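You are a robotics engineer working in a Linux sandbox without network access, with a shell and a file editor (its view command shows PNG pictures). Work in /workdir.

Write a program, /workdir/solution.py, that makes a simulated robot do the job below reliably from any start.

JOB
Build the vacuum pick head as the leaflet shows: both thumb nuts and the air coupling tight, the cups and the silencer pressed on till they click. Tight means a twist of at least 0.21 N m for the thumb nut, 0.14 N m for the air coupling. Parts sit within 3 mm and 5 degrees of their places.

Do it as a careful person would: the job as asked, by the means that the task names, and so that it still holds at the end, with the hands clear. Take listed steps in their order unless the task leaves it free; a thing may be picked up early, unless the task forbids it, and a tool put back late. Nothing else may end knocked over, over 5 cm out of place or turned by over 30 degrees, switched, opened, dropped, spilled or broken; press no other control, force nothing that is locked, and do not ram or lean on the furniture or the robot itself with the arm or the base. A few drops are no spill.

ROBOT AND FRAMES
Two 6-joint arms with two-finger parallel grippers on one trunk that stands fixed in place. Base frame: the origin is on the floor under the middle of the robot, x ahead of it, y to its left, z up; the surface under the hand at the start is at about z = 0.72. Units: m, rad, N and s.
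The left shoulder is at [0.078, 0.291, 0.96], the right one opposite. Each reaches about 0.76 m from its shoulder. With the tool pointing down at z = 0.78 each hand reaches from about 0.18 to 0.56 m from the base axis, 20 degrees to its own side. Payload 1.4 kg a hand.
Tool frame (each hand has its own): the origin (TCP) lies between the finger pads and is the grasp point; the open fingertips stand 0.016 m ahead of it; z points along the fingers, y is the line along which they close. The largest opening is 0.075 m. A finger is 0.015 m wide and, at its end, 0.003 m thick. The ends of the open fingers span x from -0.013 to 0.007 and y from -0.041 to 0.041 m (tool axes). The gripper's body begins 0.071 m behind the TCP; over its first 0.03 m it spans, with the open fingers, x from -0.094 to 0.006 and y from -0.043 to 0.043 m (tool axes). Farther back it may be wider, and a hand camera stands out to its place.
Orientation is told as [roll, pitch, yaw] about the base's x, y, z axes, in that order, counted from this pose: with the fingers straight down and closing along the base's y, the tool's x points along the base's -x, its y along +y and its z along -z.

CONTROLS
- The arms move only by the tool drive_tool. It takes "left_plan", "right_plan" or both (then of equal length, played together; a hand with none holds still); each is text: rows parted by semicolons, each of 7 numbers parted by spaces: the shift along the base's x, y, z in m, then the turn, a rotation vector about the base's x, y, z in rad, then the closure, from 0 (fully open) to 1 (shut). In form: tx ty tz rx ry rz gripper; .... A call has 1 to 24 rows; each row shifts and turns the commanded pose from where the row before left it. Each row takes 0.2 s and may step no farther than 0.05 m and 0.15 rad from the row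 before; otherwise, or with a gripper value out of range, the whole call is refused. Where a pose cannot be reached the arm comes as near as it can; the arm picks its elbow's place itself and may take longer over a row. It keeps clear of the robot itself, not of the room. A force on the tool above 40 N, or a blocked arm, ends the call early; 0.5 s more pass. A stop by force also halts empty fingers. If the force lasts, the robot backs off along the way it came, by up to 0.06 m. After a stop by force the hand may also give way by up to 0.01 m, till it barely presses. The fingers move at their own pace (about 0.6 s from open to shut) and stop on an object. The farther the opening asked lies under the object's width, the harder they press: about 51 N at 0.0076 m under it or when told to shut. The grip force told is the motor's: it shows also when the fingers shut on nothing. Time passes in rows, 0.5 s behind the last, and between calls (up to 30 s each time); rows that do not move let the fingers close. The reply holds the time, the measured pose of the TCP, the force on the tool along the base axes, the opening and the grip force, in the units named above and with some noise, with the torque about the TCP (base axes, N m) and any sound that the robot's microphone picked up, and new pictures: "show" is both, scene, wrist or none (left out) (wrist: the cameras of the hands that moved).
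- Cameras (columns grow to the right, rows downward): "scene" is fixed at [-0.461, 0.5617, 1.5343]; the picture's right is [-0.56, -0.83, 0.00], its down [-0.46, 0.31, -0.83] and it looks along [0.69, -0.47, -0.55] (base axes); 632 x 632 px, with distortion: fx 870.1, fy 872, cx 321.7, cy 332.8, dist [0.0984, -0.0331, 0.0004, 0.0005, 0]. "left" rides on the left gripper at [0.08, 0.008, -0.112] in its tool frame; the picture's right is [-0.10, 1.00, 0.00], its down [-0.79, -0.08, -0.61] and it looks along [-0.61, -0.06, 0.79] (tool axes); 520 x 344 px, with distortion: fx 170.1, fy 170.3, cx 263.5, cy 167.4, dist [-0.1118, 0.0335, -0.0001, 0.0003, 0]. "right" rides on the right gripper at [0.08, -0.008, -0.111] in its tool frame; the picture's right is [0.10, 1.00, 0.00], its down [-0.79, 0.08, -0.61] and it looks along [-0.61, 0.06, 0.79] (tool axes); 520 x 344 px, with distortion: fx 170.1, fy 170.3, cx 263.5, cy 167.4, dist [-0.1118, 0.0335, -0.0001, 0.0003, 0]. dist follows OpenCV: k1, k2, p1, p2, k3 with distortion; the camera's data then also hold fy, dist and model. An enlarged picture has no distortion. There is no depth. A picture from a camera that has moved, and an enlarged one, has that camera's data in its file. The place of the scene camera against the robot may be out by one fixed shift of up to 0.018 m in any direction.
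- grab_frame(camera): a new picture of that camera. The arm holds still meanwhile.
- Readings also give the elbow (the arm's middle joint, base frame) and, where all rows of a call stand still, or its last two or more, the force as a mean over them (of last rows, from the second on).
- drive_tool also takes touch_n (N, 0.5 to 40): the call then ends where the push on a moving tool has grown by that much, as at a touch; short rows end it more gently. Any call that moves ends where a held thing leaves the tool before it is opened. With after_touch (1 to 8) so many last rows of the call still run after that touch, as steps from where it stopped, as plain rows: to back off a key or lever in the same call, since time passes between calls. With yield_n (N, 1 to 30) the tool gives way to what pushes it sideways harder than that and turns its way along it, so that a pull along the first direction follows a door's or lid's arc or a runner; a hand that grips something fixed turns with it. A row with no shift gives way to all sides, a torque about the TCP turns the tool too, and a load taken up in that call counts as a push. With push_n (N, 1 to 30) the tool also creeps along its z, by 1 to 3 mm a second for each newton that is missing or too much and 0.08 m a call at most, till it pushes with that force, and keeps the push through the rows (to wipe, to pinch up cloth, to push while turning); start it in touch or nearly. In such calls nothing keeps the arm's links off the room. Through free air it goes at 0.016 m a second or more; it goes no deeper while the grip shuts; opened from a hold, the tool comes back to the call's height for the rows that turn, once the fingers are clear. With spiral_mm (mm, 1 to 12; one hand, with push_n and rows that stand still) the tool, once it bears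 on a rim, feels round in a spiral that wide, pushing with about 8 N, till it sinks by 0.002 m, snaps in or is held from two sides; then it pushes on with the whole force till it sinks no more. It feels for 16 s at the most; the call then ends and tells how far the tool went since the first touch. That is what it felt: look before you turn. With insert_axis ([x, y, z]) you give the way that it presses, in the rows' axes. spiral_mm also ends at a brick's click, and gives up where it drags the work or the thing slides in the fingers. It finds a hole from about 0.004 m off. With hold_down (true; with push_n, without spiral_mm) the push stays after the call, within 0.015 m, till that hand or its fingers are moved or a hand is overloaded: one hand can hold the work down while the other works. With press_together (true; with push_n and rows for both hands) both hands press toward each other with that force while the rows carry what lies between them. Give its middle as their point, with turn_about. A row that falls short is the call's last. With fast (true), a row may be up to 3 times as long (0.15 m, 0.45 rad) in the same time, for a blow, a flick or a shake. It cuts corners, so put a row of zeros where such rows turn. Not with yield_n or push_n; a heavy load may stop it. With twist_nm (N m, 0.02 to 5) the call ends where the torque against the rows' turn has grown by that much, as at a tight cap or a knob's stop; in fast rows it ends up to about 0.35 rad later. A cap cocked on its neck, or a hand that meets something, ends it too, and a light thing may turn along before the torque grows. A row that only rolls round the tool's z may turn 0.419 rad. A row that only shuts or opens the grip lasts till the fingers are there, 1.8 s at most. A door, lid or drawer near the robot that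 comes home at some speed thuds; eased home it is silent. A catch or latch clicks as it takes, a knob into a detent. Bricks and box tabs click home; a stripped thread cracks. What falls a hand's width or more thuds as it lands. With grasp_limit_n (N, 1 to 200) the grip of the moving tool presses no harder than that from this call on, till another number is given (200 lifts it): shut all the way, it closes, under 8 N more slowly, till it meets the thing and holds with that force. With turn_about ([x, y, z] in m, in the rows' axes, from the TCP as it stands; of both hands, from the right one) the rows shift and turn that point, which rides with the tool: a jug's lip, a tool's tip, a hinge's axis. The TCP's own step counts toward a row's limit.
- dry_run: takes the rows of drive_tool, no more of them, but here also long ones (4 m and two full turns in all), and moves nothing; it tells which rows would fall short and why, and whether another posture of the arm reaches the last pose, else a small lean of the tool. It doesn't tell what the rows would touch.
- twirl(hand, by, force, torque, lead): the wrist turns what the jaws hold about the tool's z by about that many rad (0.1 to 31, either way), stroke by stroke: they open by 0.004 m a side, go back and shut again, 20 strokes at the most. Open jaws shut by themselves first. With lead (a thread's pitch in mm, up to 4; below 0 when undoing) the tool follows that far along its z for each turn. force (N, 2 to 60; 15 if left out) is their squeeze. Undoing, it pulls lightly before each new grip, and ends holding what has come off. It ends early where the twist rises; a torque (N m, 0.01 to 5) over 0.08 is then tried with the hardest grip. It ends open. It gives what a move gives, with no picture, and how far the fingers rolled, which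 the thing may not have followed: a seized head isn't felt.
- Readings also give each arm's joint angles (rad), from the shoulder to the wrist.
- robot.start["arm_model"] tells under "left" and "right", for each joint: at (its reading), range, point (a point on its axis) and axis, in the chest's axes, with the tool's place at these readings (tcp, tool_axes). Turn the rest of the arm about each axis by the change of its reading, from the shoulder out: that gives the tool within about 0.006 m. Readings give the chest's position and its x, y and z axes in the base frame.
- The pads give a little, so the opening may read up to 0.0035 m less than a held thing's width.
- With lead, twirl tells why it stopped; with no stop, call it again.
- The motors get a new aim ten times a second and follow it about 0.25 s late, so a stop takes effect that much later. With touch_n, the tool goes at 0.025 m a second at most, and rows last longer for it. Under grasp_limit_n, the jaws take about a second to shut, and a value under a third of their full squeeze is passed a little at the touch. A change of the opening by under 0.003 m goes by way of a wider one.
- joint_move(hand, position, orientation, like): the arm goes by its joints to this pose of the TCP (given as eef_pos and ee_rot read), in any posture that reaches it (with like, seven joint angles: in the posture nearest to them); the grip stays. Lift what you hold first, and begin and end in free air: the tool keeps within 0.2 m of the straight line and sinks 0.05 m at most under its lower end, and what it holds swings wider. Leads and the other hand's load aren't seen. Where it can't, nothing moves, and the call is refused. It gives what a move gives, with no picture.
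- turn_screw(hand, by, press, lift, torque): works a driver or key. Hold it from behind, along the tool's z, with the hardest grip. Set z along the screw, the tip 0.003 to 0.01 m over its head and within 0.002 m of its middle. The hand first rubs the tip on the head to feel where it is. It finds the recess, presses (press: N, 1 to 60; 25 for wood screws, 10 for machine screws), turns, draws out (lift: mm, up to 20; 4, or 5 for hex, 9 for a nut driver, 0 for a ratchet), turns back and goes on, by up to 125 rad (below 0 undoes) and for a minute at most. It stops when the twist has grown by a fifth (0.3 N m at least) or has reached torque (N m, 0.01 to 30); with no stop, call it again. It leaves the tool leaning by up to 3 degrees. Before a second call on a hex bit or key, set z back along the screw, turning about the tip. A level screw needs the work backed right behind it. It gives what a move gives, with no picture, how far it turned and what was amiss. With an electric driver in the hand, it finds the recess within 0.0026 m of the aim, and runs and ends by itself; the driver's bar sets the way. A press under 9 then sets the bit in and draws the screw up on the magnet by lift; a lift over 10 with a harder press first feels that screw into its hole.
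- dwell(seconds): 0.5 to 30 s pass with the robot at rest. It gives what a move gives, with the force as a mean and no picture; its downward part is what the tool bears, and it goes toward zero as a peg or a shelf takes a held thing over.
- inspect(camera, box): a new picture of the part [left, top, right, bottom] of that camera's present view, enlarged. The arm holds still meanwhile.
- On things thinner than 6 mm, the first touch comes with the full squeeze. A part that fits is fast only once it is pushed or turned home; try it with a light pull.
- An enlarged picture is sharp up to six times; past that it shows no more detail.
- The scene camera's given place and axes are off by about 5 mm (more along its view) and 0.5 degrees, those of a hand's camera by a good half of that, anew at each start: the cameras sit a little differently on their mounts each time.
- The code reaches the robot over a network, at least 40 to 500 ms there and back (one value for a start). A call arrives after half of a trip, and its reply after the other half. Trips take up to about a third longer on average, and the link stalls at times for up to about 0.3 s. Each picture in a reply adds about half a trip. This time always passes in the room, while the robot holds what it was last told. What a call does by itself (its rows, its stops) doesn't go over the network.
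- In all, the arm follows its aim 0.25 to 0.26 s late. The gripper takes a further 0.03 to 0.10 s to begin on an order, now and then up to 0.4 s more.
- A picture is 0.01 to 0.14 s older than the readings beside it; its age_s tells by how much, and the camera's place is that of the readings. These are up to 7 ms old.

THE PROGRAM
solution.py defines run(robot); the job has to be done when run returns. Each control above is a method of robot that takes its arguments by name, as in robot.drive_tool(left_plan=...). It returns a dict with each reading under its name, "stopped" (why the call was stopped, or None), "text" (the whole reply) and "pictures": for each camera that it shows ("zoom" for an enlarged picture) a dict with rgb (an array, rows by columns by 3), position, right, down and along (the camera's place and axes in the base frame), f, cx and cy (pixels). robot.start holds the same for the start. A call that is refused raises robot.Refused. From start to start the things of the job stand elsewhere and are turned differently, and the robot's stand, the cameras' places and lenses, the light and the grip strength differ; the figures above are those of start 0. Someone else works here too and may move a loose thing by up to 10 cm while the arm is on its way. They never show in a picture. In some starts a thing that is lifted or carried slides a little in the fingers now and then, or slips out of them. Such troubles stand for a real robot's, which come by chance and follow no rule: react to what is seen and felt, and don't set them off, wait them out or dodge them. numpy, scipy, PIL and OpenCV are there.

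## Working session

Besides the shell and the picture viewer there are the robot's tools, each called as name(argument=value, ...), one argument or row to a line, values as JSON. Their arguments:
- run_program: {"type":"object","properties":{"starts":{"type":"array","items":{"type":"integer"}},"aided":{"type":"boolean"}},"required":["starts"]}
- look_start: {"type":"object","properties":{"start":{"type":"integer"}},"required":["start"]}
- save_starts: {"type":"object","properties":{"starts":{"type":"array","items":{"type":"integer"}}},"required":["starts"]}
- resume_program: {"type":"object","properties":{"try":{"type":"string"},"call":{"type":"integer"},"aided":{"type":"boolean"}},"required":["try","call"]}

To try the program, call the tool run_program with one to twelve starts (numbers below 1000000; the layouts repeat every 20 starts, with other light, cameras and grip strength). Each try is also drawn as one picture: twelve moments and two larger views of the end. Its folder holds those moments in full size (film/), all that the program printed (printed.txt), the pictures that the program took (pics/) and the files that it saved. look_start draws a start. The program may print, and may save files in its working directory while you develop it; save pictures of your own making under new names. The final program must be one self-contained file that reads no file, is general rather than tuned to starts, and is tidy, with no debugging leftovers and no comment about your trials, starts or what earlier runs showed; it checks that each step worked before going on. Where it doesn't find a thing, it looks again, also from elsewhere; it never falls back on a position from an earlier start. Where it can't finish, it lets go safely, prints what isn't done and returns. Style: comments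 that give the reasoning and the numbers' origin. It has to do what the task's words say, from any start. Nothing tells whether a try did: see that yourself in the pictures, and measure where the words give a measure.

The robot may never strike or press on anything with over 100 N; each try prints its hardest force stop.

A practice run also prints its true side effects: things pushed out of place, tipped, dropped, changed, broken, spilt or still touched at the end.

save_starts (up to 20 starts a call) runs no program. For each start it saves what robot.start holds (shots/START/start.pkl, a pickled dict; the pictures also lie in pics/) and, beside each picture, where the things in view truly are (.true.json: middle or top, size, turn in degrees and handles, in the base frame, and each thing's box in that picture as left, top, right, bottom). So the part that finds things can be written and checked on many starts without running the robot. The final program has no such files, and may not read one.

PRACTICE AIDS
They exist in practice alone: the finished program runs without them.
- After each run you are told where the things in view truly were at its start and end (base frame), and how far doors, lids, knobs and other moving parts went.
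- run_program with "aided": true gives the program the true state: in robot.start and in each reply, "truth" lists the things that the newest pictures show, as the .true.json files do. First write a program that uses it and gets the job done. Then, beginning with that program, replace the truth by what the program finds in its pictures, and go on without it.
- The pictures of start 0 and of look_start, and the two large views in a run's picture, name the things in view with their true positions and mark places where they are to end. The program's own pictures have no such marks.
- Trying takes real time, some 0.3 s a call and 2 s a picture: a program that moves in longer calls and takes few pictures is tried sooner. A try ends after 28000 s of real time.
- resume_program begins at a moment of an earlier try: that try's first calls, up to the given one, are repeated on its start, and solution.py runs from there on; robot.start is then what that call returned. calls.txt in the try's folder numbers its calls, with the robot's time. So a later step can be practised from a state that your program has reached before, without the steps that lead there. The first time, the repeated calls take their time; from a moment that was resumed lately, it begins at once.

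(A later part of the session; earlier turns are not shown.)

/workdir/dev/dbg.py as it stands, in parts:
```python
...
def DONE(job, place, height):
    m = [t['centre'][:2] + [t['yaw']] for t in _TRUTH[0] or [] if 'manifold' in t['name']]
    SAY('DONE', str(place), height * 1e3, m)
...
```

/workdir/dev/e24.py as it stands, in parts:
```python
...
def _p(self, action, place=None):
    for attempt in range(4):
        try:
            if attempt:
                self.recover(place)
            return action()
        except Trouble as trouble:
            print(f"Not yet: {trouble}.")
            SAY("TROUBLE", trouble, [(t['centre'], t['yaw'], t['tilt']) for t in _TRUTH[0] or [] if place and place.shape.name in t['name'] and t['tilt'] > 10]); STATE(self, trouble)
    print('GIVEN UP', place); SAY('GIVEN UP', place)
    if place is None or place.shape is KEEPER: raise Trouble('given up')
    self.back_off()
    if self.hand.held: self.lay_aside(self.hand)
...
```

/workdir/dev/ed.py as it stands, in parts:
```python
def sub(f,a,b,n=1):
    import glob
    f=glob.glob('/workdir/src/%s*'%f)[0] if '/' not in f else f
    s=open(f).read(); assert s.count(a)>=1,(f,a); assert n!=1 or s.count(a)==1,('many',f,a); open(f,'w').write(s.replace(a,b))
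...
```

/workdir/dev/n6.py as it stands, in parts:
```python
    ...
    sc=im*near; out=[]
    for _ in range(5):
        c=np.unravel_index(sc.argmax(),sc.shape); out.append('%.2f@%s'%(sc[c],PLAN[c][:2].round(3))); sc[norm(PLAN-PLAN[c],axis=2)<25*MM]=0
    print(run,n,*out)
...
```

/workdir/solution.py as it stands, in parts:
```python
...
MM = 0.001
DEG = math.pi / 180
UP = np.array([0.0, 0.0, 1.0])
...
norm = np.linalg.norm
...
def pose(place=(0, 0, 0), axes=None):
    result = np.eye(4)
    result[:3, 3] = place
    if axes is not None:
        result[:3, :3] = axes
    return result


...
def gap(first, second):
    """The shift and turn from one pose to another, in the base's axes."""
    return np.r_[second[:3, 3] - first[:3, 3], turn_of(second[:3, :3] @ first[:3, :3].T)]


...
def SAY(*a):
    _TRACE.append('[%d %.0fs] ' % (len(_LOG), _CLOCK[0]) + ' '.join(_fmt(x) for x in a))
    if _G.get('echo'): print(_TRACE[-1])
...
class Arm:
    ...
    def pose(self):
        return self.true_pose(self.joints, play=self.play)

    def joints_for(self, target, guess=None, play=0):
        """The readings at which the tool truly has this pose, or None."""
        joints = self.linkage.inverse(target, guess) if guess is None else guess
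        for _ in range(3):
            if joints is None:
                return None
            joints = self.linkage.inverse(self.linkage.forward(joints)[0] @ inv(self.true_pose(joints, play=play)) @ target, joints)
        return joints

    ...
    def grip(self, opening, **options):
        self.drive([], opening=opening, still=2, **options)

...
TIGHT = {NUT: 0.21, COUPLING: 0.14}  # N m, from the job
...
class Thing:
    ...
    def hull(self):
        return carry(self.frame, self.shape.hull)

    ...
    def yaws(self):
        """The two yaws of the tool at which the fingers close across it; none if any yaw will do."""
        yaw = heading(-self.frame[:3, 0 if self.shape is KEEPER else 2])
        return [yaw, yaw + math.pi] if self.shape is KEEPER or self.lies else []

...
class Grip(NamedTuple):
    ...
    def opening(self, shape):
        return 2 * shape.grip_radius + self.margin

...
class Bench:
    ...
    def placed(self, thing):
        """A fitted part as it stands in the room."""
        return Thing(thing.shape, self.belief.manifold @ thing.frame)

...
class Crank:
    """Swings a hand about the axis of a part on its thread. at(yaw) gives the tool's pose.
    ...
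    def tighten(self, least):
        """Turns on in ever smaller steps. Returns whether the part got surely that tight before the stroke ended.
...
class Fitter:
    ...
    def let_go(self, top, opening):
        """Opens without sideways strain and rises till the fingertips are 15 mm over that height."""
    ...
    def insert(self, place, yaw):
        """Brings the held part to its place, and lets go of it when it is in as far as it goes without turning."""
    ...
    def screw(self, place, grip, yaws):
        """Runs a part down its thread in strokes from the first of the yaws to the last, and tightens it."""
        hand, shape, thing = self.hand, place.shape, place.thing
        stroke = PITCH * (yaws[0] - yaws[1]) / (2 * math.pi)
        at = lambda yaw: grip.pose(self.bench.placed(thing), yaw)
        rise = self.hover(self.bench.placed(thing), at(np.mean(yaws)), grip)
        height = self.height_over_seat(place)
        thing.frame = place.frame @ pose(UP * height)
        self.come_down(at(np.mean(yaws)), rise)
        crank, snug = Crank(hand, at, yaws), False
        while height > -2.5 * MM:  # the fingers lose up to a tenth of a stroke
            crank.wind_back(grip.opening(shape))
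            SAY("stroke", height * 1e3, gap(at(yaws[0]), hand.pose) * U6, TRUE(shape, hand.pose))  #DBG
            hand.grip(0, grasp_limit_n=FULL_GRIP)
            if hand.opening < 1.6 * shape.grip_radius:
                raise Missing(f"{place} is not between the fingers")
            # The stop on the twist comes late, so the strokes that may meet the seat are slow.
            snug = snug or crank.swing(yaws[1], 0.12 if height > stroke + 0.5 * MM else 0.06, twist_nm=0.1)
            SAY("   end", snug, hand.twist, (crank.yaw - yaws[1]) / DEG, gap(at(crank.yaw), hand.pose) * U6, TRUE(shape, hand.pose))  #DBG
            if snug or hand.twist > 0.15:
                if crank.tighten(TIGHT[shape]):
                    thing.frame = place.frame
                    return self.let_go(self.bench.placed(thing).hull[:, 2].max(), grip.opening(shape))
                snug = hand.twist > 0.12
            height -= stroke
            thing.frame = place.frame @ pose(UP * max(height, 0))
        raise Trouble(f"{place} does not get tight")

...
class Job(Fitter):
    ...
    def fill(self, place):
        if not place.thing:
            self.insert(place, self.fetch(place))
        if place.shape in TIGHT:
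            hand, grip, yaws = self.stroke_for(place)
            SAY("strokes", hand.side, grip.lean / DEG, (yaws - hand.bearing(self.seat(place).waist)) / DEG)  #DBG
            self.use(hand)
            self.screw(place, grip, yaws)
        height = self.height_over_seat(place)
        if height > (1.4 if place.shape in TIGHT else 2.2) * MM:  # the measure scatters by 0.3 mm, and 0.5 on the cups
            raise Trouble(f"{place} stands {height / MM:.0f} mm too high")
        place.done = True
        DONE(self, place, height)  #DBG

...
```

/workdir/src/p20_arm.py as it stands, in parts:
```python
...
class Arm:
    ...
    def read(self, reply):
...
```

```bash
cd /workdir && grep -n "stroke\|   end\|tighten\|DONE the coupling\|rim" runs/042_start43/trace.txt | tail -40 | cut -c1-220; sed -n 80,187p src/p35*
```

```text
355:[772 1303s] tighten 0.07 [ 0.8  3.7  5.8 -7.3 -0.5  8.3] []
356:[773 1304s] tighten 0.03 [ 0.   6.4  0.  -0.8  1.  12.6] []
357:[774 1305s] tighten 0.09 [ 1.3  8.3 -4.2  3.5  0.8  9.9] []
358:[775 1306s] tighten 0.09 [ 1.3  4.8  3.1 -1.3  3.5 16.2] []
359:[776 1307s] tighten 0.06 [ 0.6  6.5 -1.   2.8  0.8 13.7] []
360:[777 1308s] tighten 0.07 [ 0.6  1.4 10.1 -6.   2.4 14.7] []
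361:[778 1309s] tighten 0.05 [-0.6  6.8  0.1  3.9  0.6 10.6] []
362:[779 1310s] tighten 0.07 [  0.6  -3.7  19.9 -12.8   2.1   7.8] []
363:[780 1311s] tighten 0.07 [ -1.1  -9.6  30.6 -21.8   0.2   0.9] []
364:[781 1312s] tighten 0.07 [-1.3 -2.6 15.7 -6.3  2.5 12.7] []
365:[782 1313s] tighten 0.14 [ -3.3  -7.3  27.5 -16.2   0.6   3. ] []
366:[783 1314s] tighten 0.04 [-1.1 -4.8 19.5 -7.3  0.9  8.1] []
367:[784 1315s] tighten 0.06 [ -0.8  -8.6  27.8 -13.4   1.4   5.7] []
368:[785 1316s] tighten 0.04 [ 0.1 -2.7 14.6 -2.8  1.8 11.7] []
369:[786 1317s] tighten 0.03 [-0.5 -6.1 20.7 -6.7  2.5 10.4] []
370:[790 1325s] stroke 2.92 [-0.1  1.   0.9  0.1 -0.1  0. ] []
371:[792 1332s]    end False 0.10 0.00 [ 0.733 -0.717  0.396 -0.08  -0.334 -0.1  ] []
372:[794 1339s] stroke 2.44 [ 0.711 -0.211  0.588 -0.116 -0.07   0.128] []
373:[796 1347s]    end False 0.11 0.00 [-0.9  0.6  0.3 -0.   0.2 -0.1] []
374:[800 1356s] stroke 1.95 [-0.5 -0.5 -2.7 -0.2  0.   0.3] []
376:[802 1360s]    end True -0.03 79.06 [-1.2 -1.3 -4.  -0.2  0.6  0. ] []
377:[803 1361s] tighten 0.10 [ 1.7 -5.5  8.  -8.1  3.4 12.6] []
378:[804 1362s] tighten 0.13 [ 1.4 -3.   3.1 -3.7  4.3 18.4] []
379:[805 1363s] tighten 0.10 [ 1.1 -1.2  0.3 -0.6  4.3 21.3] []
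380:[806 1364s] tighten 0.19 [ 1.9 -3.8  3.7 -3.   6.9 23.5] []
381:[807 1365s] tighten 0.18 [ 0.6 -4.1  5.6 -4.6  5.7 24.3] []
382:[808 1366s] tighten 0.15 [ 1.2 -4.2  6.1 -4.8  7.1 27. ] []
383:[809 1367s] tighten 0.20 [ 1.6 -3.5  4.5 -3.6  7.6 30.5] []
384:[810 1368s] tighten 0.20 [ 1.3 -1.2 -0.2  1.   7.1 31.5] []
385:[811 1369s] tighten 0.21 [ 1.8 -1.9  1.2 -0.2  9.3 33.1] []
386:[812 1370s] tighten 0.23 [ 1.6 -1.8  1.1  0.1  9.1 34.1] []
387:[813 1371s] tighten 0.29 [ 2.1 -2.1  1.5  0.1  9.5 36.7] []
388:[814 1372s] tighten 0.26 [ 1.6 -2.   1.5  0.3  9.  36.4] []
389:[815 1373s] tighten 0.28 [ 2.4 -1.6  0.6  1.6 11.7 40.3] []
390:[816 1374s] tighten 0.25 [ 1.1 -3.6  2.5  0.5  9.8 34.3] []
391:[817 1375s] tighten 0.23 [ 1.1 -2.2  2.1  1.5  8.3 32.7] []
392:[818 1376s] tighten 0.34 [ 2.6 -2.2  1.2  2.8 12.6 41.1] []
393:[819 1377s] tighten 0.30 [ 2.2 -3.6  3.6  1.1 12.6 44.7] []
394:[820 1378s] tighten 0.32 [ 2.  -5.4  7.2 -1.8 11.7 41.8] []
397:[825 1384s] DONE the coupling at -32 mm along the manifold 1.32 [[0.452, 0.027, -101.0]]
                       (20, 9, BRASS), (24, 9, BRASS), (24, 5.8, BRASS), (44.6, 5.8, BRASS), (46, 4.3, BRASS),
                       (46, 3.3, BRASS), (50, 3.3, BRASS), (50, 3.65, BRASS), (52.7, 3.65, BRASS), (54, 2.5, BRASS)],
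              [(54, 1.5, LIGHT, 1)],
              [(32, 5.8, BRASS), (17, 5.9, BRASS), (23, 9, BRASS), (41, 5.8, BRASS), (51, 3, BRASS)],
              grip_radius=5.5, grip_span=(26.5, 45), waists=(36, 41, 9))
CUP = Turned("cup", [(0, 7.4, BLUE), (10, 7.4, BLUE), (11, 6.2, BLUE), (13.5, 8.8, BLUE), (16, 6.2, BLUE),
                     (18.5, 8.8, BLUE), (21, 6.2, BLUE), (24, 10, BLUE)],
             [(24, 10, BLUE, 0)], [(12, 7.4, BLUE), (3, 7.4, BLUE), (22, 8, BLUE), (23, -8, BLUE)],
             grip_radius=9, grip_span=(7, 24), waists=(15,), sway=20)
NUT = Knurled("nut", [(0, 9, LIGHT), (5, 9, LIGHT), (5, 14, None), (14.4, 14, LIGHT), (15, 13.2, None)],
              [(15, 4.4, LIGHT, 0), (15, 13.2, LIGHT, 0), (0, 5, LIGHT, 0), (0, 8.9, LIGHT, 0), (5, 13.7, LIGHT, 0)],
              [(15, 9, METAL), (15, -9, METAL)], grip_radius=14, grip_span=(4, 14), waists=(9.5,), sway=30)
COUPLING = Turned("coupling", [(0, 6, None), (8, 6, None), (8, 12.8, LIGHT), (21, 12.8, LIGHT), (22, 12, None),
                               (22, 8.6, None), (23, 8.6, None), (33.5, 8.6, BLUE), (34.5, 8.6, None), (34.5, 6, None),
                               (36.2, 6, None), (36.2, 9, BLUE), (40, 9, BLUE)],
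                  [(40, 4, BLUE, 0)], [(33, 8.6, BLUE), (26, 8.6, BLUE), (40, -7, BLUE), (22, 11, METAL)],
                  grip_radius=13, grip_span=(11.5, 21), waists=(34, 15), sway=10)
SILENCER = Turned("silencer", [(0, 3.05, LIGHT), (1, 3.95, LIGHT), (12, 3.95, LIGHT), (12, 8.5, LIGHT), (16.2, 8.5, LIGHT),
                               (16.2, 8, None), (46, 8, LIGHT), (48, 6.5, LIGHT)],
                  [], [(33, 8, METAL), (21, 8, METAL), (44, 8, METAL), (47, -5, METAL), (14, 8.5, DARK)],
                  grip_radius=8, grip_span=(24, 46), waists=(36, 28, 42), bands=[(16.22, 8, LIGHT, 1)])
# On its head the coupling hides most of its blue under its hexagon, so it is looked for as another shape.
UPENDED_COUPLING = Turned("coupling", [(0, 9, None), (18, 9, None), (18, 12.8, None), (32, 12.8, None), (32, 6, None), (40, 6, None)],
                          [], [(32, 9, METAL), (32, -9, METAL), (39, 3, METAL), (2, 9, BLUE)],
                          grip_radius=13, grip_span=(18, 32), waists=(25,))

TIGHT = {NUT: 0.21, COUPLING: 0.14}  # N m, from the job
CLICKING = CUP, SILENCER
PITCH = 1.25 * MM  # of both threads

# The manifold's frame lies in the middle of its bar's top face, x along the bar, the block at -y.
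MANIFOLD_HEIGHT = 34 * MM
HOLES = [-80, -48, -16, 16, 48, 80]
STUDS = [-126, 126]
AIR_IN, EXHAUST = (-32, -52), (32, -52)
MANIFOLD_OUTLINE = [(142, 20), (-142, 20), (-142, -20), (-54, -20), (-54, -72), (54, -72), (54, -20), (142, -20)]


def outline_edges(corners, channel, rise):
    corners = [np.r_[corner, 0.0] for corner in corners]
    return np.vstack([line_edges(a, b, np.cross(unit(b - a), UP), channel, rise)
                      for a, b in zip(corners, corners[1:] + corners[:1])])


MANIFOLD_EDGES = np.vstack([circle_edges((x, 0, 0), 6.4, LIGHT, 1) for x in HOLES] + [
    circle_edges((*AIR_IN, 0), 6.4, LIGHT, 1), circle_edges((*EXHAUST, 0), 4.43, LIGHT, 1, 18),
    circle_edges((*AIR_IN, 0.2), 16.05, BLUE, -1, 32), circle_edges((*AIR_IN, 0.2), 13.86, BLUE, 1, 32),
    outline_edges(MANIFOLD_OUTLINE, METAL, -1)])

STUD = Turned("stud", [(0, 8, None), (4, 8, None), (4, 4, None), (24, 4, None)], [], [],
              grip_radius=4, grip_span=(13.5, 24), waists=(19,))


class Keeper:
    """The red plate. Its frame lies in the middle of its lower face, x along it."""

    name = "keeper"
    half_size = np.array([141, 15]) * MM
    length, radius = 8 * MM, 15 * MM  # its height and half its width
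    grip_radius, waist, waists, sway = 15 * MM, 4 * MM, [4 * MM], 0
    outline = np.array([(141, 15), (-141, 15), (-141, -15), (141, -15)])
    hull = np.array([(x, y, z) for x in np.linspace(-141, 141, 13) for y in (-15, 15) for z in (0, 8)]) * MM
    holes = np.vstack([circle_edges((x, 0, 8), 6.9 if x in HOLES else 4.9, RED, 1, 20) for x in HOLES + STUDS])

    def edges(self, eye):
        """The holes and the outline, which runs along the foot of those sides that face the eye."""
        corners, rows = np.c_[self.outline, np.zeros(4)], [self.holes]
        for a, b in zip(corners, np.roll(corners, -1, axis=0)):
            outward = np.cross(unit(b - a), UP)
            height = UP * (0 if (eye - a * MM) @ outward > 0 else 8)
            rows.append(line_edges(a + height, b + height, outward, RED, -1))
        return np.vstack(rows)


KEEPER = Keeper()

# A finger's outline as its camera sees it: x, the distance outward from the pad, and z of the tool.
FINGER = np.array([(-44, 2.1, -26), (-21, 0.3, -1.5), (-5.3, 0, 15.1), (5.7, 0.1, 15.4), (6.1, 2.7, 15.5),
                   (6, 5.5, 0.4), (5.9, 7.8, -12), (5.8, 18.8, -38.2)])
FINGER_ROOT = np.array([(6, 0, -70), (6, 36, -70), (-90, 0, -70), (-90, 30, -70)])


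def finger_points(points, opening, side):
    """Points of one finger in the tool's frame, in mm."""
    return (points + (0, opening / MM / 2, 0)) * (1, side, 1)


def finger_edges(opening):
    rows = []
    for side in (-1, 1):
        corners = finger_points(FINGER, opening, side)
        outward = [(0, -side, 0)] * 3 + [(0, 0, 1)] + [(0, side, 0)] * 3
        rows += [line_edges(a, b, out, LIGHT, 1, pitch=1) for a, b, out in zip(corners, corners[1:], outward)]
    return np.vstack(rows)


def hand_points(opening):
    """Points over the fingers, the gripper's body and the camera, in the tool's frame."""
    finger = []
    for z in np.r_[np.arange(15.5, -20, -3), np.arange(-24, -72, -8)]:
        thick = np.interp(-z, [-15.5, -0.4, 12, 38, 70], [3, 5.5, 7.8, 18.8, 36])
        far = np.interp(-z, [-15.5, 1.5, 70], [-5.3, -21, -90])
        for x in np.linspace(6, far, 6):
            finger += [(x, 0, z), (x, thick * np.interp(-x, [10, 60], [1, 0.6]), z)]
    fingers = [finger_points(np.array(finger), opening, side) for side in (-1, 1)]
    body = [(x, y, -71) for x in np.linspace(-94, 6, 6) for y in np.linspace(-50, 50, 6)]
    camera = [(x, y, z) for x, z in ((68, -118), (90, -102), (108, -124)) for y in (-24, -8, 8, 24)]
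    return np.vstack(fingers + [body, camera]) * MM
```

```bash
cd /workdir && cat src/p40* && cat dev/ed.py dev/tr.py dev/calls.py && cat dev/dbg.py | head -150
```

```text
# ---------------------------------------------------------------- looking

class Thing:
    """A part with its frame: in the room if loose, on the manifold if fitted, on the tool if held."""

    def __init__(self, shape, frame):
        self.shape, self.frame = shape, frame
        # Until it is seen from near, a loose part is known to some millimetres, and rests on its floor.
        if shape is KEEPER:
            self.doubt = spread((4, 4, 1.5), (1, 1, 2))
        elif self.lies:
            self.doubt = spread_about(frame, flat_pose(*self.waist, heading(frame[:3, 2])), (5, 5, 3), (0.1, 8, 8))
        else:
            self.doubt = spread((5, 5, 1), (0.5, 0.5, 0.1))
        self.examined = False

    @property
    def stands(self):
        return self.frame[2, 2] > 0.9

    @property
    def lies(self):
        """Whether it stands neither on its foot nor on its head."""
        return abs(self.frame[2, 2]) <= 0.9

    @property
    def waist(self):
        return carry(self.frame, UP * self.shape.waist)

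    @property
    def hull(self):
        return carry(self.frame, self.shape.hull)

    @property
    def middle(self):
        return self.hull.mean(axis=0)

    def yaws(self):
        """The two yaws of the tool at which the fingers close across it; none if any yaw will do."""
        yaw = heading(-self.frame[:3, 0 if self.shape is KEEPER else 2])
        return [yaw, yaw + math.pi] if self.shape is KEEPER or self.lies else []

    def upended(self):
        """Its frame if its ends changed places."""
        return self.frame @ pose(UP * self.shape.length, DOWN)

    def suited(self, yaw):
        """Of the yaws that suit it, the nearest to this one."""
        return min(self.yaws() or [yaw], key=lambda other: abs(wrap(other - yaw)))


class Hand(Arm):
    """An arm with its camera."""

    def __init__(self, robot, side, belief):
        super().__init__(robot, side, belief)
        self.wide_view = robot.start["pictures"][side]
        self.eye = inv(self.linkage.forward(self.joints)[0]) @ camera_pose(self.wide_view)
        self.tint = table_tint(self.wide_view)
        self.held = None

    def box_round(self, points, smallest):
        """The part of the wide view that holds these points of the tool's frame."""
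        whole = np.array(self.wide_view["rgb"].shape[1::-1])
        pixels = np.clip(wide_pixels(self.wide_view, carry(inv(self.eye), points)), 0, whole)
        size = whole * np.clip((np.ptp(pixels, axis=0) / whole).max(), smallest, 1)
        corner = np.clip((pixels.min(axis=0) + pixels.max(axis=0) - size) / 2, 0, whole - size)
        return [int(v) for v in (*corner, *(corner + size))]

    def drive(self, path, opening=None, still=0, **options):
        try:
            return super().drive(path, opening, still, **options)
        finally:
            self.check_hold()

    def check_hold(self):
        if self.held and self.opening < self.held.shape.grip_radius:
            name, self.held = self.held.shape.name, None
            raise Missing(f"the {name} has slipped out of the {self.side} hand")

    def hold(self, shape, frame):
        """Notes a part's frame on the tool, turned about its own axis so that its y is the closing line."""
        spin = heading(frame[1, :2]) - math.pi / 2
        if shape is KEEPER:
            spin = math.pi * round(spin / math.pi)
        self.held = Thing(shape, frame @ flat_pose(0, 0, 0, spin))

    @property
    def load(self):
        """The held part's frame in the room."""
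        return self.pose @ self.held.frame

    def holding(self, frame):
        """The tool's pose that brings the held part to this frame."""
        return frame @ inv(self.held.frame)

    def clear_of_table(self, frame):
        """A frame for the held part, raised as far as the fingertips would reach into the table."""
        return shifted(frame, UP * max(0, TABLE - carry(self.holding(frame), TIPS)[:, 2].min()))

    def sink(self, frame, force=0):
        """Slowly takes the held part toward a frame that it may not get to, and adds that force downward."""
        joints = self.nearby(self.holding(frame)) + self.lead + self.effort(force, self.load[:3, 3])
        self.drive(self.between(self.command, joints, 2.5 * MM))

    def press(self, force):
        """Presses the held part down with that force, and takes all sideways strain off it."""
        self.drive(self.between(self.command, self.joints + self.effort(force, self.load[:3, 3]), 8 * MM), still=1)

    def picture(self, box):
        """That part of the view, enlarged, with the hand itself masked."""
        self.settle()
        self.check_hold()
        shot = Shot(self.call("inspect", camera=self.side, box=box)["pictures"]["zoom"], self.tint, self.camera)
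        for side in (-1, 1):
            for corners in (np.vstack([FINGER[:7], FINGER_ROOT[[0, 2]]]), np.vstack([FINGER[6:], FINGER_ROOT])):
                shot.hide(carry(self.pose, finger_points(corners, self.opening, side) * MM))
        body = [(x, y, z) for x in (-94, 8) for y in (-50, 50) for z in (-130, -64)]
        shot.hide(carry(self.pose, np.array(body) * MM))
        return shot

    def look(self, points, margin=0.0, zoom=6):
        """A picture of these points of the room, enlarged as far as they and the zoom allow."""
        points = np.reshape(points, (-1, 1, 3)) + margin * np.vstack([np.eye(3), -np.eye(3)])
        return self.picture(self.box_round(carry(inv(self.pose), points.reshape(-1, 3)), 1 / zoom))

    def face(self, point, swing, tilt, distance):
        """Brings the camera that far from a point, which then shows clear of the fingers. False if out of reach.

        swing turns the view away from the arm's own direction, tilt counts from the vertical.
        """
        yaw = self.bearing(point) + swing * DEG * self.sign
        for slant in np.arange(tilt, 62, 4) * DEG:
            axes = tool_axes(yaw, slant - 15 * DEG)
            target = pose(point + distance * leaning(yaw, slant)[:, 2] - axes @ self.eye[:3, 3], axes)
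            if self.slack_at(target) > 0.03:
                self.travel(target, opening=None if self.held else FULL_OPENING)
                return True
        return False

    @property
    def camera(self):
        return self.pose @ self.eye

    def calibrate_eye(self):
        """Finds the camera's true place on the hand from the outline of the dark fingers.

        Of pictures from several stations the brightest is kept at each pixel, so that nothing
        dark behind the fingers remains.
        """
        box = self.box_round(np.array([(0, -34, 25), (0, 34, 25), (6, -34, -30), (6, 34, -30)]) * MM, 0.3)
        pictures = []
        for x, y, z, yaw, lean in ((0.27, 0.3, 0.97, -12, 0), (0.33, 0.22, 0.98, -29, 6), (0.39, 0.12, 0.99, -12, 20)):
            station = pose((x, y * self.sign, z), tool_axes(yaw * DEG * self.sign, lean * DEG))
            self.move(station, opening=34 * MM, still=2)
            pictures.append(self.call("inspect", camera=self.side, box=box)["pictures"]["zoom"])
        brightest = np.max([picture["rgb"] for picture in pictures], axis=0)
        shot = Shot({**pictures[0], "rgb": brightest}, self.tint, self.camera)
        edges = finger_edges(self.opening)
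        model = lambda frame: unmasked(shot, frame, edges, shot.mask)
        fit = Fit(shot, inv(self.eye), spread(3, 0.3), model, (24, 16, 10, 6, 4, 3, 2, 2))
        SHOW("eye", shot, [fit], step_between(inv(self.eye), fit.frame) * U6, bad=fit.share < 0.6)  #DBG
        if fit.share < 0.5:
            raise Trouble(f"the {self.side} camera does not show its fingers")
        self.eye = inv(fit.frame)

    def sensitivity(self, thing):
        """How the pose of a thing in the camera's frame depends on the arm's unknowns."""
        errors = self.belief.mean[self.part]
        seen = inv(self.camera) @ thing
        effect = np.zeros((6, len(self.belief.mean)))
        for i, change in enumerate(np.eye(15) * 1e-5):
            camera = self.true_pose(self.joints, errors + change, self.play) @ self.eye
            effect[:, self.part.start + i] = step_between(seen, inv(camera) @ thing) / 1e-5
        return effect

    def track_manifold(self, shot, model, reaches, start=None):
        """Fits the manifold in a picture; the result is for take_in."""
        manifold = self.belief.manifold
        effect = self.sensitivity(manifold)
        effect[:2, 30:32] = manifold[:2, :2].T
        effect[5, 32] = 1
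        expected = effect @ self.belief.cov @ effect.T + spread(0.2, 0.1)
        guess = inv(self.camera) @ manifold
        fit = Fit(shot, guess, expected, model, reaches, start)
        fit.evidence = effect, expected, step_between(guess, fit.frame), fit.information
        return fit
def sub(f,a,b,n=1):
    import glob
    f=glob.glob('/workdir/src/%s*'%f)[0] if '/' not in f else f
    s=open(f).read(); assert s.count(a)>=1,(f,a); assert n!=1 or s.count(a)==1,('many',f,a); open(f,'w').write(s.replace(a,b))
def between(f,a,b,new):
    import glob
    f=glob.glob('/workdir/src/%s*'%f)[0] if '/' not in f else f
    s=open(f).read(); i=s.index(a); j=s.index(b,i) if b else len(s); open(f,'w').write(s[:i]+new+s[j:])
import sys,re
run,a,b=sys.argv[1],int(sys.argv[2]),int(sys.argv[3]); last=None
for l in open('/workdir/runs/%s/trace.txt'%run):
    m=re.match(r'\[(\d+) \d+s\] +(\S+)',l)
    if not m or not a<=int(m[1])<=b: continue
    if m[2] in ('plan','TROUBLE','lying','part','set','stock','DONE','DROP','clutter','GIVEN','REPLY','not')+tuple(sys.argv[4:]):
        if m[2]=='lying' and last==(m[1],'lying'): continue
        last=(m[1],m[2]); print(m[1],re.sub(r' +',' ',l[l.index(']')+2:].replace('mm along the manifold','').replace('array','').replace('PIC',''))[:170].strip())
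import sys,pickle,numpy as np
np.set_printoptions(suppress=True,precision=1,linewidth=200)
L=pickle.load(open('/workdir/runs/%s/log.pkl'%sys.argv[1],'rb'))
for i in range(int(sys.argv[2]),int(sys.argv[3])):
    c=L[i]; r=c['reply']; s=c['side']
    if "clock" not in r: print(i+1,c["name"]); continue
    n=len(c['args'].get(s+'_plan','').split(';')) if c['name']=='drive_tool' else 0
    print(i+1,s[0],c['name'][:5],n,'%.1f'%r['clock'],np.array(r[s+'_eef_pos'])*1e3,np.degrees(r[s+'_ee_rot']),'F',np.array(r[s+'_force']),'w %.1f'%(r[s+'_gripper_width']*1e3),r[s+'_gripper_force'],r.get('heard',''),r['stopped'] or '')
import pickle as _pk, os as _os, time as _time
np.set_printoptions(suppress=True, precision=2, linewidth=200)
U6 = np.r_[[1e3] * 3, [1 / DEG] * 3]
_LOG = []; _SHOTS = []; _TRUTH = [None]; _CLOCK = [0.]; _TRACE = []; VERBOSE = [0]; _G = {}; _T0 = _time.process_time()
def _fmt(x): return '%.2f' % x if isinstance(x, (float, np.floating)) else np.array2string(x, precision=3 if np.abs(x).max() < .9 else 1) if isinstance(x, np.ndarray) else str(x)
def SAY(*a):
    _TRACE.append('[%d %.0fs] ' % (len(_LOG), _CLOCK[0]) + ' '.join(_fmt(x) for x in a))
    if _G.get('echo'): print(_TRACE[-1])
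def LOG(arm, name, arguments, reply):
    r = {k: v for k, v in reply.items() if k not in ('pictures', 'text', 'truth')}
    if reply.get('truth'): _TRUTH[0] = reply['truth']
    _CLOCK[0] = reply.get('clock', _CLOCK[0])
    _LOG.append(dict(side=arm.side, name=name, args=arguments, reply=r, q=arm.joints.copy(), cmd=arm.command.copy(), mean=arm.belief.mean.copy()))
    t = [l for l in reply['text'].split('\n') if not l.startswith(('clock', 'left_', 'right_', 'chest', 'truth', 'left joints', 'right joints', 'stops so far'))]
    if name != 'inspect' and (reply['stopped'] or t): SAY('REPLY', arm.side, reply['stopped'], ' | '.join(t)[:300])
def SHOW(tag, shot, fits=(), *a, bad=False):
    SAY(tag, ' '.join('%d/%.2f' % (f.hits, f.share) for f in fits), *a, 'PIC' if bad else '')
    if tag in ('load', 'part', 'seat', 'man', 'lying') and _G.get('keep', 1):
        KEEP(tag, what=a[0], rgb=cv2.imencode('.jpg', shot.rgb, [cv2.IMWRITE_JPEG_QUALITY, 95])[1], f=shot.focal, c=shot.centre, mask=cv2.imencode('.png', shot.mask)[1], tint=shot.tint, camera=shot.camera,
             frame=fits[0].frame, guess=fits[0].guess, prior=fits[0].prior, share=fits[0].share, fitted=[(t.shape.name, t.frame) for t in _G['job'].bench.fitted])
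    if not (bad or VERBOSE[0]): return
    im = cv2.resize(shot.rgb, None, fx=2, fy=2, interpolation=cv2.INTER_CUBIC)
    c = cv2.findContours(shot.mask, cv2.RETR_LIST, cv2.CHAIN_APPROX_NONE)[0]
    cv2.drawContours(im, [x * 2 for x in c], -1, (255, 255, 0), 1)
    for f in fits:
        if hasattr(f, 'pixels'):
            for q, g in zip(f.pixels, f.good): cv2.circle(im, tuple(int(round(x)) for x in (q + .5) * 2 - .5), 1, (0, 255, 0) if g else (255, 0, 255), -1)
    name = 'v%04d_%s' % (len(_LOG), tag); cv2.putText(im, name, (5, 22), 0, .8, (255, 255, 255), 2)
    cv2.imwrite(name + '.jpg', im[..., ::-1], [cv2.IMWRITE_JPEG_QUALITY, 80])
def KEEP(tag, **k): _SHOTS.append(dict(tag=tag, n=len(_LOG), **k))
def KEEP_SURVEY(job, shots):
    for s in shots: KEEP('survey%d' % job.surveys, rgb=cv2.imencode('.jpg', s.rgb, [cv2.IMWRITE_JPEG_QUALITY, 95])[1], f=s.focal, c=s.centre, mask=cv2.imencode('.png', s.mask)[1], tint=s.tint, camera=s.camera, mean=job.belief.mean.copy(), fitted=[(t.shape.name, t.frame) for t in job.bench.fitted])
def STOCK(job):
    L = job.bench.loose
    SAY('stock', ' '.join('%s:%d' % (n, sum(t.shape.name == n for t in L)) for n in ('stem', 'keeper', 'nut', 'cup', 'coupling', 'silencer')), 'least %.2f' % min([getattr(t, 'score', 1) for t in L] + [1]), 'lying', [(t.shape.name, t.waist.round(3), t.frame[:3, 2].round(2)) for t in L if not t.stands])
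def TRUE(shape, frame, r=.03):
    return [t['centre'] + [t['yaw'], t['tilt']] for t in _TRUTH[0] or [] if (shape.name if shape else 'nut') in t['name'] and norm(np.array(t['centre'][:2]) - frame[:2, 3]) < r][:2]
def DONE(job, place, height):
    m = [t['centre'][:2] + [t['yaw']] for t in _TRUTH[0] or [] if 'manifold' in t['name']]
    SAY('DONE', str(place), height * 1e3, m)
def START(job, robot): _G['job'] = job
def SAVE():
    SAY('cpu', _time.process_time() - _T0)
    open('trace.txt', 'w').write('\n'.join(_TRACE) + '\n')
    _pk.dump(_LOG, open('log.pkl', 'wb'))
    if _SHOTS: _pk.dump(_SHOTS, open('kept.pkl', 'wb'))
def STATE(job, why):
    th = lambda t: t and (t.shape.name, t.frame, t.doubt)
    b = job.bench
    KEEP('state', why=str(why), mean=job.belief.mean.copy(), cov=job.belief.cov.copy(), loose=[th(t) for t in b.loose], fitted=[th(t) for t in b.fitted], trays=b.trays, rest=b.keeper_rest,
         walls=b.walls.astype('f4'), inland=b.inland.astype('f4'), hand=job.hands.index(job.hand), hands=[(h.eye, h.joints, th(h.held)) for h in job.hands], places=[p.thing and b.fitted.index(p.thing) for p in job.places])
```

```bash
cd /workdir && cat > dev/n26.py <<'E'
import glob,re,numpy as np
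np.set_printoptions(suppress=True,precision=2,linewidth=200)
rows={'nut':[],'coupling':[]}
for d in sorted(glob.glob('/workdir/runs/04[0-9]_start*')+glob.glob('/workdir/runs/03[7-9]_start*')):
    try: L=open(d+'/trace.txt').read().split('\n')
    except: continue
    cur=[]
    for l in L:
        m=re.match(r'\[(\d+) \d+s\] stroke (-?[\d.]+) \[([^\]]*)\]',l)
        if m: cur.append([int(m[1]),float(m[2])]+list(map(float,m[3].split()))[:3]+[np.nan]*5)
        m=re.match(r'\[(\d+) \d+s\] +end (\w+) (-?[\d.]+) (-?[\d.]+) \[([^\]]*)\]',l)
        if m and cur: cur[-1][5:]=[m[2]=='True',float(m[3])]+list(map(float,m[5].split()))[:3]
        m=re.match(r'.*DONE the (nut|coupling) at .* manifold (-?[\d.]+)',l)
        if m:
            rows[m[1]]+= [(d[-11:],)+tuple(c) for c in cur]; cur=[]
for k,v in rows.items():
    a=np.array([r[1:] for r in v],float)
    print(k,len(a))
    for name,i in (('z0',4),('z1',9)):
        print(name,np.nanpercentile(a[:,i],[0,1,5,25,50,75,95,99,100]))
    print('xy0',np.percentile(np.hypot(a[:,2],a[:,3]),[50,75,95,99,100]),'xy1',np.nanpercentile(np.hypot(a[:,7],a[:,8]),[50,75,95,99,100]))
    for r in v:
        if r[5]<-1.7 or r[10]<-2.2: print('  ',r)
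E
python3 dev/n26.py; python3 dev/calls.py 042_start43 795 805; grep -n "rim" runs/042_start43/trace.txt; grep -n "strokes\|seat " runs/042_start43/trace.txt | tail -4
```

```text
nut 707
z0 [-4.   -1.6  -1.   -0.36  0.04  0.43  1.2   2.19  4.5 ]
z1 [-5.3  -3.19 -1.9  -1.   -0.3   0.5   1.4   2.39  3.3 ]
xy0 [0.8  1.08 1.39 1.67 3.19] xy1 [1.27 1.77 2.71 3.45 4.14]
   ('037_start35', 392, 3.84, -0.7, 0.5, -2.9, False, 0.1, -0.4, -1.0, -3.0)
   ('037_start39', 534, 2.57, -1.0, -1.4, -3.0, False, 0.15, -2.4, 1.1, -3.2)
   ('042_start41', 371, 6.69, -0.1, 0.3, -1.7, False, 0.07, 0.2, -1.2, -3.2)
   ('042_start41', 383, 5.71, -1.0, -0.0, -1.9, False, 0.1, 0.2, -1.2, -2.1)
   ('042_start47', 535, 1.83, 0.4, -0.6, -1.2, False, 0.11, -1.4, -0.1, -2.7)
   ('042_start50', 419, 3.86, -0.5, 0.2, -1.0, False, 0.09, -0.1, 0.4, -3.3)
   ('042_start50', 524, 5.82, -0.4, -0.4, -1.6, False, 0.04, -1.0, 1.2, -2.9)
   ('042_start50', 532, 4.84, -0.4, -0.1, -1.1, False, 0.08, -1.2, 1.4, -2.3)
   ('042_start50', 567, 0.47, -0.3, 1.1, 0.2, True, -0.02, -0.5, 0.8, -3.2)
   ('042_start52', 393, 7.25, 0.5, -1.0, -0.0, False, 0.08, 1.0, 0.5, -3.1)
   ('042_start52', 404, 6.0, 0.548, -0.427, -0.639, False, 0.11, 0.5, -1.1, -2.7)
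   ('042_start52', 410, 5.58, -2.1, 0.4, -4.0, False, 0.07, 0.6, 1.0, -5.3)
   ('042_start52', 427, 3.92, 0.5, -0.3, -1.3, False, 0.08, 0.5, -0.2, -2.4)
   ('042_start52', 451, 1.0, 0.3, 1.0, 0.3, False, 0.1, 0.6, -0.4, -3.7)
   ('042_start52', 527, 7.3, -0.4, -0.8, -1.4, False, 0.05, -2.7, 1.2, -2.8)
   ('042_start52', 548, 5.35, -0.5, -0.4, -2.2, False, 0.14, -2.9, 1.3, -1.9)
   ('042_start52', 562, 3.89, -0.6, -0.1, -1.3, False, 0.0, -3.2, 0.1, -4.5)
   ('042_start52', 572, 2.92, 0.481, 0.505, -0.453, False, 0.02, -3.3, -0.5, -3.1)
   ('042_start52', 579, 1.95, 0.024, -0.44, 0.105, False, 0.1, -4.1, -0.6, -3.7)
   ('042_start52', 585, 1.46, -0.3, -0.8, -1.9, False, 0.07, -2.9, 1.9, -1.9)
   ('042_start52', 588, 0.98, -1.2, 0.2, -0.7, False, 0.09, -3.3, 1.9, -2.5)
coupling 280
z0 [-3.8  -3.32 -1.31 -0.36  0.1   0.6   1.3   2.53  3.7 ]
z1 [-5.1  -3.34 -2.2  -1.   -0.4   0.29  1.3   2.56  5.1 ]
xy0 [0.81 1.08 1.5  2.01 2.92] xy1 [1.04 1.58 2.5  3.52 3.83]
   ('037_start28', 749, 4.08, -0.2, -0.7, -3.0, False, 0.0, -1.6, 1.1, -2.0)
   ('037_start33', 751, 3.63, -0.0, -0.3, -1.2, False, 0.16, 0.0, -1.0, -3.1)
   ('037_start35', 798, 0.86, 0.0, 0.3, -2.0, True, -0.09, -1.5, 1.5, -2.2)
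   ('037_start36', 747, 3.33, -1.2, -1.0, -3.3, False, 0.06, -1.6, 1.1, -3.5)
   ('037_start37', 795, 1.75, -1.0, -1.0, -3.4, False, 0.06, -0.8, 0.7, -3.3)
   ('042_start42', 758, 5.27, 0.0, 0.8, -1.3, False, 0.13, -2.9, 2.1, -2.5)
   ('042_start43', 800, 1.95, -0.5, -0.5, -2.7, True, -0.03, -1.2, -1.3, -4.0)
   ('042_start47', 817, 3.77, -1.5, -0.5, -3.8, False, 0.04, -0.9, 0.3, -3.3)
   ('042_start47', 823, 3.35, -0.7, -1.9, -2.3, False, 0.08, -1.4, 0.1, -2.9)
   ('042_start47', 841, 1.27, -0.123, 0.446, -0.072, False, 0.09, -0.0, -0.7, -2.3)
   ('042_start47', 859, 0.02, -1.1, 0.2, -2.5, True, 0.01, -0.3, 0.4, -0.9)
   ('042_start52', 861, 5.33, -1.6, 0.3, -1.7, False, 0.05, -0.1, -0.6, -3.2)
   ('042_start52', 870, 4.36, 0.153, -0.24, 0.448, False, 0.1, -0.9, -2.4, -2.5)
   ('042_start52', 884, 2.9, -1.7, 0.0, -3.7, True, -0.02, -0.9, -0.2, -5.1)
   ('042_start52', 974, 0.47, -1.5, -0.5, -2.5, True, -0.11, -1.1, -0.7, -2.5)
   ('042_start58', 800, 5.33, -0.9, 0.1, -1.5, False, 0.09, -0.3, -0.6, -2.4)
796 r drive 21 1346.9 [427.1  72.4 779.7] [  1.5 -16.8 -26.7] F [-7.1 -8.4 -0.7] w 24.3 55.1  
797 r drive 22 1353.0 [434.2  64.5 780.1] [ -1.1 -16.2 113.8] F [-4.9 -4.4  0.6] w 35.3 0.1  
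798 r drive 1 1353.8 [434.7  64.1 780.1] [ -1.2 -16.2 113.8] F [-3.5 -2.6  0.8] w 35.3 0.2  
799 r drive 1 1354.6 [434.7  64.1 780.1] [ -1.2 -16.2 113.8] F [-1.3 -1.9  0.7] w 35.3 0.1  
800 r drive 1 1355.5 [432.6  63.7 776.1] [ -1.1 -16.  114.3] F [ 9.4  8.9 -2.7] w 35.3 0.1  
801 r drive 2 1356.7 [433.7  63.5 775.2] [ -1.2 -16.  114.4] F [ 0.3 -0.1  0.7] w 24.2 54.8  
802 r drive 21 1360.4 [427.4  65.3 775.2] [  0.  -17.   52.8] F [-0.6 -0.8 -0.7] w 24.2 54.9  stopped in row 10 (right hand): the torque grew by the amount asked; the commanded pose is now the measured one
803 r drive 2 1361.4 [426.5  66.1 775.3] [  0.1 -16.9  50.1] F [-1.7 -2.9 -0.5] w 24.2 54.7  
804 r drive 2 1362.4 [426.2  66.3 775.3] [  0.1 -17.   47. ] F [ 0.2 -1.6  0. ] w 24.2 54.7  
805 r drive 2 1363.3 [426.1  66.6 775.5] [  0.1 -17.1  44.6] F [ 2.9  2.3 -0.4] w 24.2 55.2  
313:[712 1186s] rim [ -3.9 -11.4  -3.3   0.3   0.4  -0.5]
315:[718 1193s] strokes right 16.00 [ 70. -70.]
317:[722 1205s] seat 94/0.98 coupling [-0.  -0.2  5.4 -0.1 -0.   0. ] 
396:[825 1384s] seat 80/0.82 coupling [ 0.1  0.   1.3 -0.  -0.3  0. ] 
409:[856 1420s] seat 87/0.76 silencer [-0.374  0.042  0.464  0.266  0.387  0.   ] 
```

```bash
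cd /workdir && python3 - <<'E'
import sys; sys.path.insert(0,'dev')
from ed import *
sub('p50','''        for _ in range(3):
            if norm(gap(hand.pose, target)[:3]) > 1.5 * MM:''','''        for _ in range(5):
            if norm(gap(hand.pose, target)[:3]) > 1.5 * MM:''')
sub('p50','''        """Runs a part down its thread in strokes from the first of the yaws to the last, and tightens it."""
''','''        """Runs a part down its thread in strokes from the first of the yaws to the last, and tightens it.

        Fingertips that rub on the manifold feel just like the seat, so a second, higher grip has to confirm it.
        """
''')
sub('p50','''        crank, snug = Crank(hand, at, yaws), False
''','''        crank, snug, seems_tight = Crank(hand, at, yaws), height < 1.5 * MM, False
''')
sub('p50','''                if crank.tighten(TIGHT[shape]):
                    thing.frame = place.frame
                    return self.let_go(self.bench.placed(thing).hull[:, 2].max(), grip.opening(shape))
                snug = hand.twist > 0.12
            height -= stroke
            thing.frame = place.frame @ pose(UP * max(height, 0))
''','''                tight = crank.tighten(TIGHT[shape])
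                SAY("tight", tight, seems_tight, (yaws[0] - crank.yaw) / DEG)  #DBG
                if tight and seems_tight:
                    thing.frame = place.frame
                    return self.let_go(self.bench.placed(thing).hull[:, 2].max(), grip.opening(shape))
                snug, seems_tight = tight or hand.twist > 0.12, tight
            height -= stroke
            thing.frame = place.frame @ pose(UP * (max(height, 0) + 2 * MM * seems_tight))
''')
sub('p55','(1.4 if place.shape in TIGHT else 2.2)','(1.2 if place.shape in TIGHT else 2.2)')
E
sed -i 's/recover(place)/recover(place, 1)/' dev/e24.py; cat build.py; python3 build.py && python3 -c "import ast;ast.parse(open('solution.py').read())" && wc solution.py; df -h /workdir | tail -1; du -sh runs
```

```text
"""build.py [extra files] : development build; build.py final : the tidy file"""
import sys,glob,re,base64,zlib
final=sys.argv[1:]==['final']
parts=[open(f).read().strip('\n') for f in sorted(glob.glob('/workdir/src/p*.py'))]
parts=[p for p in parts if p]
if not final: parts[1:1]=[open('/workdir/dev/dbg.py').read()];parts+=[open(f).read() if f.endswith('.py') else '_BLOB=%r'%base64.b64encode(zlib.compress(open(f,'rb').read())) for f in sys.argv[1:]]
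s='\n\n\n'.join(parts)+'\n'
if final: s=''.join(l for l in s.splitlines(True) if '#DBG' not in l)
open('/workdir/solution.py','w').write(s);compile(s,'solution.py','exec');print(len(s.splitlines()),'lines')
2380 lines
  2380  15598 125117 solution.py
/dev/vda        252G  6.0G   76G   8% /
4.5G	runs
```

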